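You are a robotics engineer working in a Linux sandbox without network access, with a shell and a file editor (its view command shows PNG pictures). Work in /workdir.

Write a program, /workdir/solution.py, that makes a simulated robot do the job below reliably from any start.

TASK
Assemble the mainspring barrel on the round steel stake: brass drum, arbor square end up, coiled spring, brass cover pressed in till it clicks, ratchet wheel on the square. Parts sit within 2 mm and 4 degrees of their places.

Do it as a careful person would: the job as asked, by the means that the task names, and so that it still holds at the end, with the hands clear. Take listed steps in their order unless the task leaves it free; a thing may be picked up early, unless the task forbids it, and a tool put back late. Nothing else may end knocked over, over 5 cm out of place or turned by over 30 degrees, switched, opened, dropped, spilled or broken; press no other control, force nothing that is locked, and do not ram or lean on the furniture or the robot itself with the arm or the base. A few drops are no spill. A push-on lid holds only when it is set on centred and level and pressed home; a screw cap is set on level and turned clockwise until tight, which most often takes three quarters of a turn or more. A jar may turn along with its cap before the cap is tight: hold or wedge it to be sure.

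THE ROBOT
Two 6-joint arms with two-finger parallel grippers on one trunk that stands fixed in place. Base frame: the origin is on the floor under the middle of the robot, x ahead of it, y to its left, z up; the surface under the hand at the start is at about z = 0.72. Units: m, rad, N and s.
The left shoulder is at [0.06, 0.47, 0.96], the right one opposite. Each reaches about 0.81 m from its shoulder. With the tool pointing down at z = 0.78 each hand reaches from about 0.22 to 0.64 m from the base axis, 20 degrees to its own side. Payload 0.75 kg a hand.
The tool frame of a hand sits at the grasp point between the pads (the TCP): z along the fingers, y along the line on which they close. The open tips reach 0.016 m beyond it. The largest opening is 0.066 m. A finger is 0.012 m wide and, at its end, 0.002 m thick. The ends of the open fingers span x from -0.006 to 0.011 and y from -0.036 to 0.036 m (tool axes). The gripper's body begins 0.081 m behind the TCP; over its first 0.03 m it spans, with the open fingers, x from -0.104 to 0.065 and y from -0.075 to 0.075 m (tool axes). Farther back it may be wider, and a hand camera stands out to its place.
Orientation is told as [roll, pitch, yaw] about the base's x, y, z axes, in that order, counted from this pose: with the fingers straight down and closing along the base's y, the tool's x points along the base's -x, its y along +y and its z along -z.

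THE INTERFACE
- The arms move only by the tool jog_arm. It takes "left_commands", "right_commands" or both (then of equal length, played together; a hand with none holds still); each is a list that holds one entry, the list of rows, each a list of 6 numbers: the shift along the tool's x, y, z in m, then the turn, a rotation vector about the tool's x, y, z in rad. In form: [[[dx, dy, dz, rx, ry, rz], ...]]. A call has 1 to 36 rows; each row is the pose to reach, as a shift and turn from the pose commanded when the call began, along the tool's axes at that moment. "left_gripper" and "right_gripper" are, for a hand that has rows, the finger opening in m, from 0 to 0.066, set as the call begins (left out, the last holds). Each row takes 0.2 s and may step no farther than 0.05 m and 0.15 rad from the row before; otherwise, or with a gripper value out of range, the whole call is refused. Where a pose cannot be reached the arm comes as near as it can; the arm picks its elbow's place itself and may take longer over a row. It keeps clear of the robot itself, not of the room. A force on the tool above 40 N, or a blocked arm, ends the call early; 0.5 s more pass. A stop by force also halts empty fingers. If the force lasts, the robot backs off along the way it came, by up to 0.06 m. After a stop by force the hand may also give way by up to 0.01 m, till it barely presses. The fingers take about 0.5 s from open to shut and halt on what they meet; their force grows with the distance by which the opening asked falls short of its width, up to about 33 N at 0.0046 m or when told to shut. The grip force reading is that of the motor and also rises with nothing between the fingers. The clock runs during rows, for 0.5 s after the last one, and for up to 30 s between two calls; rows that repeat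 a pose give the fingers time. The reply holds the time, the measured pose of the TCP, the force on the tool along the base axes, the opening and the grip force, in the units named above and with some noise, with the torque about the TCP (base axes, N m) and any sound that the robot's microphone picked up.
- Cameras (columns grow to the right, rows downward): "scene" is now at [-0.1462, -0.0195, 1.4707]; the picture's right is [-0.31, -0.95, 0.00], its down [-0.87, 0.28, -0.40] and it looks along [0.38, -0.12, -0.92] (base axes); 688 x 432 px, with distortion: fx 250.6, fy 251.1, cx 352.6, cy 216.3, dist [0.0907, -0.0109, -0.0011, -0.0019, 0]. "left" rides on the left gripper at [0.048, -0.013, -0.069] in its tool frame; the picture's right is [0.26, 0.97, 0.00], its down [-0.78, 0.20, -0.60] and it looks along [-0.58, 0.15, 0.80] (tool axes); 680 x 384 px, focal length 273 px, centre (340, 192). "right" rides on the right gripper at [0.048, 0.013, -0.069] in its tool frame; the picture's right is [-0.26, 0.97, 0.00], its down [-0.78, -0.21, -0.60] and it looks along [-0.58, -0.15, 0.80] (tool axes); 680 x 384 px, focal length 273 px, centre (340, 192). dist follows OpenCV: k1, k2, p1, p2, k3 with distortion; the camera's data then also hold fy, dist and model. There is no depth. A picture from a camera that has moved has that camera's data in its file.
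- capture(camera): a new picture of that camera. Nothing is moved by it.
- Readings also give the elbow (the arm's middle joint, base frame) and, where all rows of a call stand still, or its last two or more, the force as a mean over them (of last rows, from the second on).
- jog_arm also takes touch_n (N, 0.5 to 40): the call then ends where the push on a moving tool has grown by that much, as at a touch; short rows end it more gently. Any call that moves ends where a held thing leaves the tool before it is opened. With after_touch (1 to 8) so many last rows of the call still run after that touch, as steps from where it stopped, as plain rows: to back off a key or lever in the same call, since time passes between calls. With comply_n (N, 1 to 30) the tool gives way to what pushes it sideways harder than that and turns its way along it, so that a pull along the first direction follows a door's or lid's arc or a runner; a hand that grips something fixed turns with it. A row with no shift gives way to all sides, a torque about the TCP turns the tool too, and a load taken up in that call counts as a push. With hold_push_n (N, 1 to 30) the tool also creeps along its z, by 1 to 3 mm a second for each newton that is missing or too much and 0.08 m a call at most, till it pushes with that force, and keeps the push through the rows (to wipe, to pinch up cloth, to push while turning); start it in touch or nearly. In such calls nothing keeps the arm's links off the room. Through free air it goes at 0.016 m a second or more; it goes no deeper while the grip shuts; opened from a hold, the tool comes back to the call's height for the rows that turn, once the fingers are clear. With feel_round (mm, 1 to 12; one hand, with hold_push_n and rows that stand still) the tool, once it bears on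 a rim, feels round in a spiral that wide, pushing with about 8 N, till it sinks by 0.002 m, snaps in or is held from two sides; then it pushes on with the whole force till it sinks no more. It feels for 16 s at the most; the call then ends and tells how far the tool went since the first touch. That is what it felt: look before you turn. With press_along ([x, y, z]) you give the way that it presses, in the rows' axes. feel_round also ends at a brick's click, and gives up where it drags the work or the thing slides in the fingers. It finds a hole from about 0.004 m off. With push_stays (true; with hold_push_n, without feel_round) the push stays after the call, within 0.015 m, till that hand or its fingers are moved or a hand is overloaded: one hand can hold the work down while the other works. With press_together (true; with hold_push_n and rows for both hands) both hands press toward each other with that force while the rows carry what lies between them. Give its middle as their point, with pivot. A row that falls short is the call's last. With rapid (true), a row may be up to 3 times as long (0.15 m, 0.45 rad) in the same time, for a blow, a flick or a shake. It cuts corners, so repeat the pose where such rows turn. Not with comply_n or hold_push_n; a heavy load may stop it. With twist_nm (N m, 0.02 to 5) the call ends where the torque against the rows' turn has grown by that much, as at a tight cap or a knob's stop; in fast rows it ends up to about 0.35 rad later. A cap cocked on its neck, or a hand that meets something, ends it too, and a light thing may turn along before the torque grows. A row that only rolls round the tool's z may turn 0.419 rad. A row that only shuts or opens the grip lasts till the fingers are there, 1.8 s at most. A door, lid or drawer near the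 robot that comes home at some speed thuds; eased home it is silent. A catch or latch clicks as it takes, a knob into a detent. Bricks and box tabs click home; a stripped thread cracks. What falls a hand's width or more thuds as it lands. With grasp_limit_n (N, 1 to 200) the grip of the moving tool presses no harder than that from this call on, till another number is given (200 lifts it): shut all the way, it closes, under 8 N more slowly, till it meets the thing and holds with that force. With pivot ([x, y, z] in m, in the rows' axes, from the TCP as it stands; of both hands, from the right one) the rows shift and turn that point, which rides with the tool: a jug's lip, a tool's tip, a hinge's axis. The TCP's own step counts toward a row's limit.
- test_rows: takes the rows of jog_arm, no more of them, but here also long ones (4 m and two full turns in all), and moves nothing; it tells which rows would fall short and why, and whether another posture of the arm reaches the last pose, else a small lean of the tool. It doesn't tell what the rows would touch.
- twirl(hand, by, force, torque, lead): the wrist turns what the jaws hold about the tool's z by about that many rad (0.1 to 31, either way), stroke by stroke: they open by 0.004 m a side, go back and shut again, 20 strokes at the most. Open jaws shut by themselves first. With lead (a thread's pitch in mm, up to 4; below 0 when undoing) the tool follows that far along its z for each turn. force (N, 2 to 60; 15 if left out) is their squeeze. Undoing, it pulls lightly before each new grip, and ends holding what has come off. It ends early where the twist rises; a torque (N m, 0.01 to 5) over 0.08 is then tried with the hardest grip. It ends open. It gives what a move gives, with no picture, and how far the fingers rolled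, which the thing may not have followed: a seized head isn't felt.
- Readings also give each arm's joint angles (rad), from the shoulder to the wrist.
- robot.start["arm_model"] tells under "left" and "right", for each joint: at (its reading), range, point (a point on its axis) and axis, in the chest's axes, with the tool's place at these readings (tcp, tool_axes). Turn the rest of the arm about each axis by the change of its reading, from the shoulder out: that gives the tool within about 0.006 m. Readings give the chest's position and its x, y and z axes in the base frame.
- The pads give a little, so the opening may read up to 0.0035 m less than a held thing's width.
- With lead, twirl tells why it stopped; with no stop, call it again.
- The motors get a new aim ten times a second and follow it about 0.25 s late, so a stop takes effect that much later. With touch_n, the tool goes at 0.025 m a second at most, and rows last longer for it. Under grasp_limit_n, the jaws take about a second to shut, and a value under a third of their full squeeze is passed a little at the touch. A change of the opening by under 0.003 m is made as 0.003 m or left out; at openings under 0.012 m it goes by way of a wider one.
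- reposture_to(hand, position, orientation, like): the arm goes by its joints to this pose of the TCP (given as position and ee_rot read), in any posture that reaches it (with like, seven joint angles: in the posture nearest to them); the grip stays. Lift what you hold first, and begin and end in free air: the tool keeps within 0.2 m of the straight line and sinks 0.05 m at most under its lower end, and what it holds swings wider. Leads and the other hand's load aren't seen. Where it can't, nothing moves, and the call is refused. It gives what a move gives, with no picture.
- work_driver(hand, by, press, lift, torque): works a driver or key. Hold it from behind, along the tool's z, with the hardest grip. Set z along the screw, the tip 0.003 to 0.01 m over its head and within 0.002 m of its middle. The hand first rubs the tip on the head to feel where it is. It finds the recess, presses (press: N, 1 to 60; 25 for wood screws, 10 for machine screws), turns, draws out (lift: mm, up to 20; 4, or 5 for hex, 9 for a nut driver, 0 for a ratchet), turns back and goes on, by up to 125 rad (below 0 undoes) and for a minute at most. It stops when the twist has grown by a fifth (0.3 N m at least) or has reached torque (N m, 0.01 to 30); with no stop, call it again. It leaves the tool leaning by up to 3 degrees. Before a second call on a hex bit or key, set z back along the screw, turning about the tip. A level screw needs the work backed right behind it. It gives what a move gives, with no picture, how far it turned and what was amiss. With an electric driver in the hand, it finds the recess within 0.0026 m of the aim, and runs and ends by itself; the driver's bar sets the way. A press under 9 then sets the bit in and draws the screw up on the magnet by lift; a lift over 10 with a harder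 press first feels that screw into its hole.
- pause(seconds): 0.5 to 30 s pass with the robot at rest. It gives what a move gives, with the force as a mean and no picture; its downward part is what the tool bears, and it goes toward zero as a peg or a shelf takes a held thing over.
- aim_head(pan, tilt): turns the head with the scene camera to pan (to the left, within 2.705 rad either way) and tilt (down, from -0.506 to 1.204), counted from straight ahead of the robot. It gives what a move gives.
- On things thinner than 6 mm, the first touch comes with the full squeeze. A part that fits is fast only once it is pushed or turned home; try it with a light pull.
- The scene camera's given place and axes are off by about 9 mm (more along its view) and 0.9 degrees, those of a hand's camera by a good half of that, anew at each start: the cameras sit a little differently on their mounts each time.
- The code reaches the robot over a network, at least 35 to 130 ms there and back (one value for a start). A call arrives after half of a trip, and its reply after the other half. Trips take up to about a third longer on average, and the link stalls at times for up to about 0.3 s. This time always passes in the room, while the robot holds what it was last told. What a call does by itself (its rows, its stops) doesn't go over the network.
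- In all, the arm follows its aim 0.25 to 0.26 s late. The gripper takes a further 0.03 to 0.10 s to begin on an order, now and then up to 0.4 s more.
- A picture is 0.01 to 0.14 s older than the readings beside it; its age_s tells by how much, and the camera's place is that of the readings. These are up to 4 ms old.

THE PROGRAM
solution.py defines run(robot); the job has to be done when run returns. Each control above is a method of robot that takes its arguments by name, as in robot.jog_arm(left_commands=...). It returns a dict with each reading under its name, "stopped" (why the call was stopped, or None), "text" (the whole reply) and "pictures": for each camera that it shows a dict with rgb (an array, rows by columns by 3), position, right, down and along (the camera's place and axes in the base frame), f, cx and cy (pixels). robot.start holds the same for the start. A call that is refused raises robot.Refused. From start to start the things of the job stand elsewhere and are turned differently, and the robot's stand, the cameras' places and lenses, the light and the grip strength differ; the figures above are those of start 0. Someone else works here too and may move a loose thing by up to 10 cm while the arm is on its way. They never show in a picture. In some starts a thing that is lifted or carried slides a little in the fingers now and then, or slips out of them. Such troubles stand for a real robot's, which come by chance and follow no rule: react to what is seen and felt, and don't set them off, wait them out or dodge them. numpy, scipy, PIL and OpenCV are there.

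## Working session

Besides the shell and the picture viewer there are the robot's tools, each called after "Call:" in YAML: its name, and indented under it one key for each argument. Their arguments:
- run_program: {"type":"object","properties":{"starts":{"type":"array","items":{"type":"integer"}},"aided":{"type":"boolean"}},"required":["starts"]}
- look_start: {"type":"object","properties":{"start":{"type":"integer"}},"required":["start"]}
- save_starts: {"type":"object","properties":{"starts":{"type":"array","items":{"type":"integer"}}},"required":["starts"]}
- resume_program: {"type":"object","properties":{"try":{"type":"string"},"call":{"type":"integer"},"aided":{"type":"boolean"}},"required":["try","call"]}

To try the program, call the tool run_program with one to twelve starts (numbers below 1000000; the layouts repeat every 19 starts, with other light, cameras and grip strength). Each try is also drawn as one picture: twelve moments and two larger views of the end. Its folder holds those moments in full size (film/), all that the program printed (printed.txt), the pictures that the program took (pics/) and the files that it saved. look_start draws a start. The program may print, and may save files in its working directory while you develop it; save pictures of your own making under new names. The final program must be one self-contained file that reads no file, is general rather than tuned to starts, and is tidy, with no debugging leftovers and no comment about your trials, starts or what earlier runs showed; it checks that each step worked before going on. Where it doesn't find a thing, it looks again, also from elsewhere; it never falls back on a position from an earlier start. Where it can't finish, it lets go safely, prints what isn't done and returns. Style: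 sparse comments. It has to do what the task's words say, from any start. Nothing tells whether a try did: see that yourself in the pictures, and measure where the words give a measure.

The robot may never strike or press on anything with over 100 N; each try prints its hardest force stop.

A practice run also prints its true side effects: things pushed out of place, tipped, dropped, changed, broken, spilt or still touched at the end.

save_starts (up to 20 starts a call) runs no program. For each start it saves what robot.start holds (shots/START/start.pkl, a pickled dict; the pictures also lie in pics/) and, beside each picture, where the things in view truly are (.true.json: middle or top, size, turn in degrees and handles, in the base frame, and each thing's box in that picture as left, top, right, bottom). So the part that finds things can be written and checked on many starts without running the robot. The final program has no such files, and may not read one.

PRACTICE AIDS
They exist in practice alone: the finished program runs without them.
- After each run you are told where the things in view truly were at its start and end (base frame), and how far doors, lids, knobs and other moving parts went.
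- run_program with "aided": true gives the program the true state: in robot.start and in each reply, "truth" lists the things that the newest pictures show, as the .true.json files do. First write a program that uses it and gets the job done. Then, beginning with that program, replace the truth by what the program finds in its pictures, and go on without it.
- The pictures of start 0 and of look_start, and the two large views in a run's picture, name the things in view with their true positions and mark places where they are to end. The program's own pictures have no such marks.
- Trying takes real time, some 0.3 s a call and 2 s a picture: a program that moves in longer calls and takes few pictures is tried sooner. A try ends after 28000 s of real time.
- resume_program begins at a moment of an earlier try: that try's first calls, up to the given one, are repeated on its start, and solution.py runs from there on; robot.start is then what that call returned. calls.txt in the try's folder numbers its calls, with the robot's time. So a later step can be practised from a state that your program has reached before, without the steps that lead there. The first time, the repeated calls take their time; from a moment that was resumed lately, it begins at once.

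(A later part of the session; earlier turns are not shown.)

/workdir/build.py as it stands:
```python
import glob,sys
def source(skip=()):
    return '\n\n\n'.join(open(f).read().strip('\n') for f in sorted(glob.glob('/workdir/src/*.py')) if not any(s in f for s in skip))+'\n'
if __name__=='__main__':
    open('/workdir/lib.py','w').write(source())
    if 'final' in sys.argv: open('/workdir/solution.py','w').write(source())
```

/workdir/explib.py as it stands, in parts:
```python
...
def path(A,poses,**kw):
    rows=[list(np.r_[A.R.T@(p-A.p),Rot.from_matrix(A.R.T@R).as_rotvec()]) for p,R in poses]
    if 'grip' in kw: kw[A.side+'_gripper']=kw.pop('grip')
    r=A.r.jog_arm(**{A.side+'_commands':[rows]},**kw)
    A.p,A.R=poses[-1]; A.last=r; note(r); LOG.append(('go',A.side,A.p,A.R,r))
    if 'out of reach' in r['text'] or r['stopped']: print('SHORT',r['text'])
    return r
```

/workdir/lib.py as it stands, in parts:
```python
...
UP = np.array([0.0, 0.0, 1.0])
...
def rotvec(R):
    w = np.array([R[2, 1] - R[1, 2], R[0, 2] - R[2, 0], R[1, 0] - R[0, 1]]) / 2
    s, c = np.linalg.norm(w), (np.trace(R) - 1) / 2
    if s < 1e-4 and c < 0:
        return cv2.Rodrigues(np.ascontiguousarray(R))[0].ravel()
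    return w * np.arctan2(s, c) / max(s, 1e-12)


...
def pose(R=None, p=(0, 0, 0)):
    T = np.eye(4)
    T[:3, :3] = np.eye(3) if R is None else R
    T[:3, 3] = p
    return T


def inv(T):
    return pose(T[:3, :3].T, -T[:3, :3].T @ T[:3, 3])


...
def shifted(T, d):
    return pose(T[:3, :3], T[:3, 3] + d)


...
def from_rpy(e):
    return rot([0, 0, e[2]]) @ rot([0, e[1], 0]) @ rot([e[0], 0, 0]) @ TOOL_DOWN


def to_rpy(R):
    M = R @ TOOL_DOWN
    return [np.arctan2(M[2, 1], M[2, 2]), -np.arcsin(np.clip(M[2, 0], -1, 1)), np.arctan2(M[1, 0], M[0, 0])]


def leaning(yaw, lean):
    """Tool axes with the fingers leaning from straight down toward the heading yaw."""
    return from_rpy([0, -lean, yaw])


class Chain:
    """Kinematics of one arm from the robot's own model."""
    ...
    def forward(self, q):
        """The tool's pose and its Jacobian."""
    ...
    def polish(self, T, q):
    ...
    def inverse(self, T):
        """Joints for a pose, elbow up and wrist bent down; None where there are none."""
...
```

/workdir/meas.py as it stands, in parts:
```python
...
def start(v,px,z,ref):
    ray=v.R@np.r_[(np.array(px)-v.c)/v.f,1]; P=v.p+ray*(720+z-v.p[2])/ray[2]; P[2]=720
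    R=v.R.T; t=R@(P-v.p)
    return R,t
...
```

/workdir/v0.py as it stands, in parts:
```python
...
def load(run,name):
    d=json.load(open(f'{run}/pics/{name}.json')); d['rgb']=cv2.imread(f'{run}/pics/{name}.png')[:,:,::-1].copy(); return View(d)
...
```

```bash
cd /workdir; cat > src/d_arm.py <<'EOF'
class Arm:
    """One arm, steered by its joints. It keeps track of the pose it was last told to take."""

    def __init__(self, robot, side):
        self.robot, self.side = robot, side
        self.chain = Chain(robot.start, side)
        self.read(robot.start)
        self.aim = self.q.copy()
        self.grip = self.width

    def read(self, reply):
        self.reply = reply
        self.tool = pose(from_rpy(reply[self.side + "_ee_rot"]), 1000 * np.array(reply[self.side + "_position"]))
        self.joints = np.array(reply[self.side + "_joint angles"])[Chain.JOINTS]
        self.q = self.chain.polish(self.tool, self.joints)
        self.width = 1000 * reply[self.side + "_gripper_width"]

    def rows(self, aims):
        back = inv(self.chain.forward(self.aim)[0])
        steps = [back @ self.chain.forward(q)[0] for q in aims]
        return [[[float(x) for x in np.r_[S[:3, 3] / 1000, rotvec(S[:3, :3])]] for S in steps]]

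    def send(self, aims, grip=None, **options):
        options[self.side + "_commands"] = self.rows(aims)
        if grip is not None:
            self.grip = float(np.clip(grip, 0, 66))
            options[self.side + "_gripper"] = self.grip / 1000
        reply = self.robot.jog_arm(**options)
        self.read(reply)
        self.aim = np.array(aims[-1])
        if reply["stopped"] or "out of reach" in reply["text"]:
            print("SHORT", reply["stopped"], [l for l in reply["text"].split("\n") if "reach" in l])
            self.resync()
        return reply

    def resync(self):
        T = shifted(self.tool, 15 * UP)
        self.read(self.robot.reposture_to(hand=self.side, position=list(T[:3, 3] / 1000), orientation=to_rpy(T[:3, :3])))
        self.aim = self.chain.polish(T, self.q)

    def between(self, a, b, step=35.0, turn=0.13):
        poses = [self.chain.forward(a + (b - a) * s)[0] for s in np.linspace(0, 1, 9)]
        far = max(np.linalg.norm(A[:3, 3] - B[:3, 3]) for A, B in zip(poses, poses[1:]))
        wide = max(np.linalg.norm(rotvec(A[:3, :3].T @ B[:3, :3])) for A, B in zip(poses, poses[1:]))
        n = int(max(1, np.ceil(8 * far / step), np.ceil(8 * wide / turn)))
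        return [a + (b - a) * (i + 1) / n for i in range(n)]

    def travel(self, q, grip=None):
        aims = self.between(self.aim, q) + [q]
        for i in range(0, len(aims), 36):
            self.send(aims[i:i + 36], grip)
EOF
python3 build.py; cat > dev.py <<'EOF'
import pickle, numpy as np
class Rec:
    """records every call"""
    def __init__(s,robot):
        s._r=robot; s.start=robot.start; s.Refused=robot.Refused; s.log=[]; s.truth={}; s.tag=None; s._note(robot.start)
    def _note(s,r):
        for t in r.get('truth',[]): s.truth[t['name']]=t
    def __getattr__(s,n):
        f=getattr(s._r,n)
        def g(**kw):
            r=f(**kw); s._note(r); s.log.append((n,kw,r,s.tag)); return r
        return g
    def save(s,extra=None):
        pickle.dump(dict(start=s.start,log=s.log,extra=extra),open('rec.pkl','wb'))
NAMES=dict(drum='toothed barrel drum',arbor='barrel arbor',spring='coiled mainspring',cover='barrel cover',ratchet='ratchet wheel',stake='round steel stake',block='arbor block')
EOF
cat > solution.py <<'EOF'
import sys; sys.path.insert(0,'/workdir')
from lib import *
from dev import *
def run(robot):
    robot=Rec(robot); rng=np.random.default_rng(int(robot.start['left_position'][0]*1e4))
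    arms={s:Arm(robot,s) for s in ('left','right')}; lag=[]
    def go(a,T):
        q=a.chain.inverse(T)
        if q is None: print('no ik',a.side,T[:3,3]); return False
        q0=a.q.copy(); a.travel(q); lag.append((a.side,q0,a.aim.copy(),a.q.copy())); return True
    def park(a):
        sg=1 if a.side=='left' else -1
        go(a,pose(leaning(0,0),[400,sg*520,1020]))
    for a in arms.values(): a.resync(); park(a)
    robot.aim_head(pan=0.0,tilt=0.95); robot.tag='scene'; robot.capture(camera='scene')
    for a in arms.values():
        sg=1 if a.side=='left' else -1
        for lean,x in ((-0.35,340),(-0.05,400)):
            go(a,pose(leaning(0,lean),[x,sg*170,1040])); robot.tag='survey'; robot.capture(camera=a.side)
        park(a)
    for side,a in arms.items():
        for n in ('drum','arbor','spring','cover','ratchet','stake'):
            t=robot.truth.get(NAMES[n])
            if t is None: print('unseen',n); continue
            c=1000*np.array(t['centre']); top=1000*t['foot_top_z'][1]
            if (c[1]>-20)!=(side=='left'): continue
            d=c[:2]-a.chain.shoulder[:2]; r=np.linalg.norm(d); az=np.arctan2(d[1],d[0])
            for k in range(60):
                lean=rng.uniform(0,0.5); yaw=az+rng.uniform(-1.2,1.2)*(k<40)
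                qs=[a.chain.inverse(pose(leaning(yaw,lean),[c[0],c[1],z])) for z in (top+35,880)]
                if all(q is not None and q[4]>0.35 and q[2]>0.7 for q in qs): break
            else: print('no pose',n); continue
            R=leaning(yaw,lean)
            go(a,pose(R,[c[0],c[1],880]))
            for h in (80,38):
                if n=='arbor': h-=15
                go(a,pose(R,[c[0],c[1],top+h])); robot.tag=(n,h,lean); robot.capture(camera=side)
            go(a,pose(R,[c[0],c[1],890]))
        park(a)
    robot.save(lag)
EOF
```

```text
(no output)
```

Call:
run_program:
  starts: [1,2,4,6,7,10,11,15,17,22,24,28]
  aided: true

```text
start 1: the program ran to its end; ended at 76 s after 54 calls; force stops 0; side effects: none; picture: runs/008_start1/film.png
truly, at the start (base frame, m): toothed barrel drum middle [0.397, 0.131, 0.731], turned 168.0 degrees; barrel arbor middle [0.456, 0.241, 0.758], turned -87.0 degrees; coiled mainspring middle [0.334, -0.146, 0.727], turned -38.0 degrees; ratchet wheel middle [0.33, -0.043, 0.726], turned -90.0 degrees; barrel cover middle [0.494, -0.094, 0.725], turned 62.0 degrees; arbor block middle [0.456, 0.241, 0.731], turned -87.0 degrees; steel parts tray middle [0.56, 0.225, 0.729], turned 92.0 degrees; solder reel middle [0.545, 0.105, 0.732], turned 90.0 degrees; round steel stake middle [0.42, 0.0, 0.735], turned -90.0 degrees; socket switch middle [0.578, -0.016, 0.751], turned to -12.0 degrees (shut -12.0, open 12.0); soldering iron rest middle [0.67, 0.13, 0.736], turned 90.0 degrees
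truly, at the end (base frame, m): toothed barrel drum middle [0.397, 0.131, 0.731], turned 168.0 degrees; barrel arbor middle [0.456, 0.241, 0.758], turned -87.0 degrees; coiled mainspring middle [0.334, -0.146, 0.727], turned -38.0 degrees; ratchet wheel middle [0.33, -0.043, 0.726], turned -90.0 degrees; barrel cover middle [0.494, -0.094, 0.725], turned 62.0 degrees; tub lid middle [0.538, -0.725, 0.756], turned 90.0 degrees; black screw tub middle [0.538, -0.725, 0.739], turned 90.0 degrees; arbor block middle [0.456, 0.241, 0.731], turned -87.0 degrees; steel parts tray middle [0.56, 0.225, 0.729], turned 92.0 degrees; movement cover middle [0.706, -0.357, 0.722], turned 19.0 degrees
truly, parts that move: socket switch turns from -12 (shut) to 12 (open) degrees: -12 at the start, -12 to -12 on the way, -12 at the end; lighter button slides from 0 (shut) to 4 (open) mm: -0 at the start, -0 to -0 on the way, -0 at the end

start 2: the program ran to its end; ended at 70 s after 54 calls; force stops 0; side effects: none; picture: runs/008_start2/film.png
truly, at the start (base frame, m): toothed barrel drum middle [0.417, 0.325, 0.731], turned 115.0 degrees; barrel arbor middle [0.598, 0.337, 0.758], turned -66.0 degrees; coiled mainspring middle [0.432, -0.082, 0.727], turned 81.0 degrees; ratchet wheel middle [0.451, 0.053, 0.726], turned 59.0 degrees; barrel cover middle [0.526, -0.146, 0.725], turned 64.0 degrees; arbor block middle [0.598, 0.337, 0.731], turned -66.0 degrees; tub lid middle [0.688, -0.625, 0.756], turned 90.0 degrees; black screw tub middle [0.688, -0.625, 0.739], turned 90.0 degrees; steel parts tray middle [0.71, 0.325, 0.729], turned 92.0 degrees; solder reel middle [0.695, 0.205, 0.732], turned 90.0 degrees; round steel stake middle [0.57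, 0.1, 0.735], turned -90.0 degrees
truly, at the end (base frame, m): toothed barrel drum middle [0.417, 0.325, 0.731], turned 115.0 degrees; barrel arbor middle [0.598, 0.337, 0.758], turned -66.0 degrees; coiled mainspring middle [0.432, -0.082, 0.727], turned 81.0 degrees; ratchet wheel middle [0.451, 0.053, 0.726], turned 59.0 degrees; barrel cover middle [0.526, -0.146, 0.725], turned 64.0 degrees; arbor block middle [0.598, 0.337, 0.731], turned -66.0 degrees; tub lid middle [0.688, -0.625, 0.756], turned 90.0 degrees; black screw tub middle [0.688, -0.625, 0.739], turned 90.0 degrees
truly, parts that move: socket switch turns from -12 (shut) to 12 (open) degrees: -12 at the start, -12 to -12 on the way, -12 at the end; lighter button slides from 0 (shut) to 4 (open) mm: -0 at the start, -0 to -0 on the way, -0 at the end; red power button slides from 0 (shut) to 3 (open) mm: -0 at the start, -0 to -0 on the way, -0 at the end

start 4: the program ran to its end; ended at 76 s after 54 calls; force stops 0; side effects: none; picture: runs/008_start4/film.png
truly, at the start (base frame, m): toothed barrel drum middle [0.484, 0.101, 0.731], turned -149.0 degrees; barrel arbor middle [0.389, 0.21, 0.758], turned -125.0 degrees; coiled mainspring middle [0.522, -0.296, 0.727], turned 107.0 degrees; ratchet wheel middle [0.435, -0.112, 0.726], turned -153.0 degrees; barrel cover middle [0.375, 0.092, 0.725], turned 21.0 degrees; round steel stake middle [0.47, 0.0, 0.735], turned -90.0 degrees; arbor block middle [0.389, 0.21, 0.731], turned -125.0 degrees; socket switch middle [0.628, -0.016, 0.751], turned to -12.0 degrees (shut -12.0, open 12.0); solder reel middle [0.595, 0.105, 0.732], turned 90.0 degrees; steel parts tray middle [0.61, 0.225, 0.729], turned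 92.0 degrees
truly, at the end (base frame, m): toothed barrel drum middle [0.484, 0.101, 0.731], turned -149.0 degrees; barrel arbor middle [0.389, 0.21, 0.758], turned -125.0 degrees; coiled mainspring middle [0.581, -0.295, 0.727], turned 105.0 degrees; ratchet wheel middle [0.435, -0.112, 0.726], turned -153.0 degrees; barrel cover middle [0.375, 0.092, 0.725], turned 21.0 degrees; tub lid middle [0.588, -0.725, 0.756], turned 90.0 degrees; black screw tub middle [0.588, -0.725, 0.739], turned 90.0 degrees; arbor block middle [0.389, 0.21, 0.731], turned -125.0 degrees
truly, parts that move: socket switch turns from -12 (shut) to 12 (open) degrees: -12 at the start, -12 to -12 on the way, -12 at the end; lighter button slides from 0 (shut) to 4 (open) mm: -0 at the start, -0 to -0 on the way, -0 at the end

start 6: the program ran to its end; ended at 74 s after 54 calls; force stops 0; side effects: none; picture: runs/008_start6/film.png
truly, at the start (base frame, m): toothed barrel drum middle [0.532, -0.175, 0.731], turned -22.0 degrees; barrel arbor middle [0.52, 0.19, 0.758], turned -85.0 degrees; coiled mainspring middle [0.437, 0.216, 0.727], turned -9.0 degrees; ratchet wheel middle [0.413, -0.259, 0.726], turned -69.0 degrees; barrel cover middle [0.429, -0.117, 0.725], turned -88.0 degrees; round steel stake middle [0.52, 0.0, 0.735], turned -90.0 degrees; arbor block middle [0.52, 0.19, 0.731], turned -85.0 degrees; socket switch middle [0.678, -0.015, 0.751], turned to -12.0 degrees (shut -12.0, open 12.0)
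truly, at the end (base frame, m): toothed barrel drum middle [0.512, -0.1, 0.731], turned -21.0 degrees; barrel arbor middle [0.52, 0.19, 0.758], turned -85.0 degrees; coiled mainspring middle [0.437, 0.216, 0.727], turned -9.0 degrees; ratchet wheel middle [0.413, -0.259, 0.726], turned -69.0 degrees; barrel cover middle [0.429, -0.117, 0.725], turned -88.0 degrees; tub lid middle [0.638, -0.725, 0.756], turned 90.0 degrees; black screw tub middle [0.638, -0.725, 0.739], turned 90.0 degrees; arbor block middle [0.52, 0.19, 0.731], turned -85.0 degrees
truly, parts that move: socket switch turns from -12 (shut) to 12 (open) degrees: -12 at the start, -12 to -12 on the way, -12 at the end; lighter button slides from 0 (shut) to 4 (open) mm: -0 at the start, -0 to -0 on the way, -0 at the end

start 7: the program ran to its end; ended at 86 s after 54 calls; force stops 0; side effects: none; picture: runs/008_start7/film.png
truly, at the start (base frame, m): toothed barrel drum middle [0.319, 0.261, 0.731], turned -142.0 degrees; barrel arbor middle [0.256, 0.385, 0.758], turned -90.0 degrees; coiled mainspring middle [0.29, -0.115, 0.727], turned -94.0 degrees; ratchet wheel middle [0.265, -0.03, 0.726], turned -122.0 degrees; barrel cover middle [0.279, 0.064, 0.725], turned 12.0 degrees; steel parts tray middle [0.51, 0.375, 0.729], turned 92.0 degrees; arbor block middle [0.256, 0.385, 0.731], turned -90.0 degrees; solder reel middle [0.495, 0.255, 0.732], turned 90.0 degrees; round steel stake middle [0.37, 0.15, 0.735], turned -90.0 degrees; soldering iron rest middle [0.62, 0.28, 0.736], turned 90.0 degrees; socket switch middle [0.528, 0.134, 0.751], turned to -12.0 degrees (shut -12.0, open 12.0)
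truly, at the end (base frame, m): 
truly, parts that move: socket switch turns from -12 (shut) to 12 (open) degrees: -12 at the start, -12 to -12 on the way, -12 at the end; red power button slides from 0 (shut) to 3 (open) mm: -0 at the start, -0 to -0 on the way, -0 at the end; lighter button slides from 0 (shut) to 4 (open) mm: -0 at the start, -0 to -0 on the way, -0 at the end

start 10: the program ran to its end; ended at 76 s after 54 calls; force stops 0; side effects: none; picture: runs/008_start10/film.png
truly, at the start (base frame, m): toothed barrel drum middle [0.499, 0.107, 0.731], turned 75.0 degrees; barrel arbor middle [0.412, 0.192, 0.758], turned -80.0 degrees; coiled mainspring middle [0.48, -0.199, 0.727], turned 126.0 degrees; ratchet wheel middle [0.452, -0.096, 0.726], turned -6.0 degrees; barrel cover middle [0.573, -0.094, 0.725], turned 116.0 degrees; arbor block middle [0.412, 0.192, 0.731], turned -80.0 degrees; round steel stake middle [0.52, 0.0, 0.735], turned -90.0 degrees
truly, at the end (base frame, m): toothed barrel drum middle [0.499, 0.107, 0.731], turned 75.0 degrees; barrel arbor middle [0.412, 0.192, 0.758], turned -80.0 degrees; coiled mainspring middle [0.48, -0.199, 0.727], turned 126.0 degrees; ratchet wheel middle [0.452, -0.096, 0.726], turned -6.0 degrees; barrel cover middle [0.573, -0.094, 0.725], turned 116.0 degrees; tub lid middle [0.638, -0.725, 0.756], turned 90.0 degrees; black screw tub middle [0.638, -0.725, 0.739], turned 90.0 degrees; arbor block middle [0.412, 0.192, 0.731], turned -80.0 degrees
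truly, parts that move: socket switch turns from -12 (shut) to 12 (open) degrees: -12 at the start, -12 to -12 on the way, -12 at the end; lighter button slides from 0 (shut) to 4 (open) mm: -0 at the start, -0 to -0 on the way, -0 at the end; meter dial turns from 0 (shut) to -100 (open) degrees: -0 at the start, -0 to -0 on the way, -0 at the end

start 11: the program ran to its end; ended at 72 s after 54 calls; force stops 0; side effects: none; picture: runs/008_start11/film.png
truly, at the start (base frame, m): toothed barrel drum middle [0.412, -0.155, 0.731], turned -86.0 degrees; barrel arbor middle [0.439, 0.205, 0.758], turned -63.0 degrees; coiled mainspring middle [0.533, -0.224, 0.727], turned -110.0 degrees; ratchet wheel middle [0.427, 0.081, 0.726], turned -169.0 degrees; barrel cover middle [0.333, 0.057, 0.725], turned 35.0 degrees; arbor block middle [0.439, 0.205, 0.731], turned -63.0 degrees; round steel stake middle [0.47, 0.0, 0.735], turned -90.0 degrees; solder reel middle [0.595, 0.105, 0.732], turned 90.0 degrees; steel parts tray middle [0.61, 0.225, 0.729], turned 92.0 degrees; socket switch middle [0.628, -0.016, 0.751], turned to -12.0 degrees (shut -12.0, open 12.0); soldering iron rest middle [0.72, 0.13, 0.736], turned 90.0 degrees
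truly, at the end (base frame, m): toothed barrel drum middle [0.412, -0.155, 0.731], turned -86.0 degrees; barrel arbor middle [0.439, 0.205, 0.758], turned -63.0 degrees; coiled mainspring middle [0.533, -0.224, 0.727], turned -110.0 degrees; ratchet wheel middle [0.427, 0.081, 0.726], turned -169.0 degrees; barrel cover middle [0.333, 0.057, 0.725], turned 35.0 degrees; tub lid middle [0.588, -0.725, 0.756], turned 90.0 degrees; black screw tub middle [0.588, -0.725, 0.739], turned 90.0 degrees; arbor block middle [0.439, 0.205, 0.731], turned -63.0 degrees
truly, parts that move: socket switch turns from -12 (shut) to 12 (open) degrees: -12 at the start, -12 to -12 on the way, -12 at the end; lighter button slides from 0 (shut) to 4 (open) mm: -0 at the start, -0 to -0 on the way, -0 at the end; meter dial turns from 0 (shut) to -100 (open) degrees: -0 at the start, -0 to -0 on the way, -0 at the end

start 15: the program ran to its end; ended at 74 s after 54 calls; force stops 0; side effects: none; picture: runs/008_start15/film.png
truly, at the start (base frame, m): toothed barrel drum middle [0.366, 0.196, 0.731], turned -54.0 degrees; barrel arbor middle [0.415, 0.303, 0.758], turned -100.0 degrees; coiled mainspring middle [0.403, -0.098, 0.727], turned 24.0 degrees; ratchet wheel middle [0.39, 0.111, 0.726], turned -80.0 degrees; barrel cover middle [0.497, 0.188, 0.725], turned 116.0 degrees; arbor block middle [0.415, 0.303, 0.731], turned -100.0 degrees; round steel stake middle [0.47, 0.05, 0.735], turned -90.0 degrees; steel parts tray middle [0.61, 0.275, 0.729], turned 92.0 degrees; socket switch middle [0.628, 0.034, 0.751], turned to -12.0 degrees (shut -12.0, open 12.0); solder reel middle [0.595, 0.155, 0.732], turned 90.0 degrees; soldering iron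 rest middle [0.72, 0.18, 0.736], turned 90.0 degrees
truly, at the end (base frame, m): toothed barrel drum middle [0.366, 0.196, 0.731], turned -54.0 degrees; barrel arbor middle [0.415, 0.303, 0.758], turned -100.0 degrees; coiled mainspring middle [0.403, -0.098, 0.727], turned 24.0 degrees; ratchet wheel middle [0.39, 0.111, 0.726], turned -80.0 degrees; barrel cover middle [0.532, 0.148, 0.725], turned 115.0 degrees; tub lid middle [0.588, -0.675, 0.756], turned 90.0 degrees; arbor block middle [0.415, 0.303, 0.731], turned -100.0 degrees; black screw tub middle [0.588, -0.675, 0.739], turned 90.0 degrees; steel parts tray middle [0.61, 0.275, 0.729], turned 92.0 degrees
truly, parts that move: socket switch turns from -12 (shut) to 12 (open) degrees: -12 at the start, -12 to -12 on the way, -12 at the end; lighter button slides from 0 (shut) to 4 (open) mm: -0 at the start, -0 to -0 on the way, -0 at the end

start 17: the program ran to its end; ended at 77 s after 54 calls; force stops 0; side effects: none; picture: runs/008_start17/film.png
truly, at the start (base frame, m): toothed barrel drum middle [0.423, 0.205, 0.731], turned 18.0 degrees; barrel arbor middle [0.408, 0.296, 0.758], turned -89.0 degrees; coiled mainspring middle [0.412, -0.024, 0.727], turned 17.0 degrees; ratchet wheel middle [0.543, -0.096, 0.726], turned 55.0 degrees; barrel cover middle [0.303, 0.149, 0.725], turned 29.0 degrees; arbor block middle [0.408, 0.296, 0.731], turned -89.0 degrees; round steel stake middle [0.47, 0.1, 0.735], turned -90.0 degrees; solder reel middle [0.595, 0.205, 0.732], turned 90.0 degrees; socket switch middle [0.628, 0.084, 0.751], turned to -12.0 degrees (shut -12.0, open 12.0); steel parts tray middle [0.61, 0.325, 0.729], turned 92.0 degrees
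truly, at the end (base frame, m): toothed barrel drum middle [0.423, 0.205, 0.731], turned 18.0 degrees; barrel arbor middle [0.408, 0.296, 0.758], turned -89.0 degrees; coiled mainspring middle [0.412, -0.024, 0.727], turned 17.0 degrees; ratchet wheel middle [0.543, -0.096, 0.726], turned 55.0 degrees; barrel cover middle [0.303, 0.149, 0.725], turned 29.0 degrees; tub lid middle [0.588, -0.625, 0.756], turned 90.0 degrees; black screw tub middle [0.588, -0.625, 0.739], turned 90.0 degrees; arbor block middle [0.408, 0.296, 0.731], turned -89.0 degrees; steel parts tray middle [0.61, 0.325, 0.729], turned 92.0 degrees
truly, parts that move: socket switch turns from -12 (shut) to 12 (open) degrees: -12 at the start, -12 to -12 on the way, -12 at the end; lighter button slides from 0 (shut) to 4 (open) mm: -0 at the start, -0 to -0 on the way, -0 at the end; meter dial turns from 0 (shut) to -100 (open) degrees: -0 at the start, -0 to -0 on the way, -0 at the end; red power button slides from 0 (shut) to 3 (open) mm: -0 at the start, -0 to -0 on the way, -0 at the end

start 22: the program ran to its end; ended at 74 s after 54 calls; force stops 0; side effects: none; picture: runs/008_start22/film.png
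truly, at the start (base frame, m): toothed barrel drum middle [0.292, 0.165, 0.731], turned 74.0 degrees; barrel arbor middle [0.341, 0.284, 0.758], turned -65.0 degrees; coiled mainspring middle [0.337, -0.02, 0.727], turned 67.0 degrees; ratchet wheel middle [0.455, -0.07, 0.726], turned 89.0 degrees; barrel cover middle [0.461, -0.194, 0.725], turned 161.0 degrees; round steel stake middle [0.42, 0.1, 0.735], turned -90.0 degrees; arbor block middle [0.341, 0.284, 0.731], turned -65.0 degrees; solder reel middle [0.545, 0.205, 0.732], turned 90.0 degrees; socket switch middle [0.578, 0.084, 0.751], turned to -12.0 degrees (shut -12.0, open 12.0); steel parts tray middle [0.56, 0.325, 0.729], turned 92.0 degrees
truly, at the end (base frame, m): toothed barrel drum middle [0.292, 0.165, 0.731], turned 74.0 degrees; barrel arbor middle [0.341, 0.284, 0.758], turned -65.0 degrees; coiled mainspring middle [0.337, -0.02, 0.727], turned 67.0 degrees; ratchet wheel middle [0.455, -0.07, 0.726], turned 89.0 degrees; barrel cover middle [0.461, -0.194, 0.725], turned 161.0 degrees; tub lid middle [0.538, -0.625, 0.756], turned 90.0 degrees; black screw tub middle [0.538, -0.625, 0.739], turned 90.0 degrees; arbor block middle [0.341, 0.284, 0.731], turned -65.0 degrees; steel parts tray middle [0.56, 0.325, 0.729], turned 92.0 degrees; stacked circuit board middle [0.721, -0.68, 0.746], turned 90.0 degrees; solder reel middle [0.545, 0.205, 0.732], turned 90.0 degrees
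truly, parts that move: socket switch turns from -12 (shut) to 12 (open) degrees: -12 at the start, -12 to -12 on the way, -12 at the end; lighter button slides from 0 (shut) to 4 (open) mm: -0 at the start, -0 to -0 on the way, -0 at the end

start 24: the program ran to its end; ended at 76 s after 54 calls; force stops 0; side effects: none; picture: runs/008_start24/film.png
truly, at the start (base frame, m): toothed barrel drum middle [0.572, 0.211, 0.731], turned -91.0 degrees; barrel arbor middle [0.474, 0.266, 0.758], turned -71.0 degrees; coiled mainspring middle [0.371, 0.166, 0.727], turned 38.0 degrees; ratchet wheel middle [0.505, -0.018, 0.726], turned -178.0 degrees; barrel cover middle [0.412, -0.05, 0.725], turned -31.0 degrees; arbor block middle [0.474, 0.266, 0.731], turned -71.0 degrees; round steel stake middle [0.52, 0.1, 0.735], turned -90.0 degrees; solder reel middle [0.645, 0.205, 0.732], turned 90.0 degrees; steel parts tray middle [0.66, 0.325, 0.729], turned 92.0 degrees; socket switch middle [0.678, 0.085, 0.751], turned to -12.0 degrees (shut -12.0, open 12.0)
truly, at the end (base frame, m): toothed barrel drum middle [0.572, 0.211, 0.731], turned -91.0 degrees; barrel arbor middle [0.474, 0.266, 0.758], turned -71.0 degrees; coiled mainspring middle [0.371, 0.166, 0.727], turned 38.0 degrees; ratchet wheel middle [0.505, -0.018, 0.726], turned -178.0 degrees; barrel cover middle [0.412, -0.05, 0.725], turned -31.0 degrees; tub lid middle [0.638, -0.625, 0.756], turned 90.0 degrees; black screw tub middle [0.638, -0.625, 0.739], turned 90.0 degrees; arbor block middle [0.474, 0.266, 0.731], turned -71.0 degrees; steel parts tray middle [0.66, 0.325, 0.729], turned 92.0 degrees
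truly, parts that move: socket switch turns from -12 (shut) to 12 (open) degrees: -12 at the start, -12 to -12 on the way, -12 at the end; lighter button slides from 0 (shut) to 4 (open) mm: -0 at the start, -0 to -0 on the way, -0 at the end

start 28: the program ran to its end; ended at 71 s after 54 calls; force stops 0; side effects: none; picture: runs/008_start28/film.png
truly, at the start (base frame, m): toothed barrel drum middle [0.388, 0.16, 0.731], turned 172.0 degrees; barrel arbor middle [0.408, 0.286, 0.758], turned -106.0 degrees; coiled mainspring middle [0.307, 0.25, 0.727], turned -140.0 degrees; ratchet wheel middle [0.463, 0.139, 0.726], turned -51.0 degrees; barrel cover middle [0.399, -0.122, 0.725], turned -32.0 degrees; arbor block middle [0.408, 0.286, 0.731], turned -106.0 degrees; steel parts tray middle [0.56, 0.275, 0.729], turned 92.0 degrees; round steel stake middle [0.42, 0.05, 0.735], turned -90.0 degrees; solder reel middle [0.545, 0.155, 0.732], turned 90.0 degrees; socket switch middle [0.578, 0.035, 0.751], turned to -12.0 degrees (shut -12.0, open 12.0); soldering iron rest middle [0.67, 0.18, 0.736], turned 90.0 degrees
truly, at the end (base frame, m): toothed barrel drum middle [0.388, 0.16, 0.731], turned 172.0 degrees; barrel arbor middle [0.408, 0.286, 0.758], turned -106.0 degrees; coiled mainspring middle [0.307, 0.25, 0.727], turned -140.0 degrees; ratchet wheel middle [0.463, 0.139, 0.726], turned -51.0 degrees; barrel cover middle [0.399, -0.122, 0.725], turned -32.0 degrees; tub lid middle [0.538, -0.675, 0.756], turned 90.0 degrees; black screw tub middle [0.538, -0.675, 0.739], turned 90.0 degrees; arbor block middle [0.408, 0.286, 0.731], turned -106.0 degrees; steel parts tray middle [0.56, 0.275, 0.729], turned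 92.0 degrees
truly, parts that move: socket switch turns from -12 (shut) to 12 (open) degrees: -12 at the start, -12 to -12 on the way, -12 at the end; lighter button slides from 0 (shut) to 4 (open) mm: -0 at the start, -0 to -0 on the way, -0 at the end
```

```bash
cd /workdir
cat > data.py <<'EOF'
import pickle,glob,numpy as np
from dev import NAMES
def shots(pat='runs/008_*'):
    for d in sorted(glob.glob(pat),key=lambda s:(s.split('_')[0],int(s.split('start')[1].split('_')[0]))):
        R=pickle.load(open(d+'/rec.pkl','rb')); tr={t['name']:t for t in R['start'].get('truth',[])}
        for n,kw,r,tag in R['log']:
            for t in r.get('truth',[]): tr[t['name']]=t
            if n=='capture': yield d.split('start')[1],tag,kw['camera'],r['pictures'][kw['camera']],{k:tr[v] for k,v in NAMES.items() if v in tr}
EOF
python3 -c "
from data import *
import cv2
rows={}
for s,tag,cam,p,tr in shots():
    if isinstance(tag,tuple) and tag[1]<50: rows.setdefault(s,{})[tag[0]]=cv2.resize(p['rgb'][0:230,225:455,::-1],(170,170),interpolation=cv2.INTER_AREA)
ks=list(rows)
cv2.imwrite('tmp/a.png',np.vstack([np.hstack([rows[s][n] for s in ks[:8]]) for n in ('drum','arbor','spring','cover','ratchet','stake')]))
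ims=[p['rgb'][:,:,::-1] for s,tag,cam,p,tr in shots('runs/008_start10') if tag=='survey']
cv2.imwrite('tmp/b.png',np.vstack([np.hstack(ims[:2]),np.hstack(ims[2:])]))
"; cat runs/008_*/printed.txt
```

```text
(no output)
```

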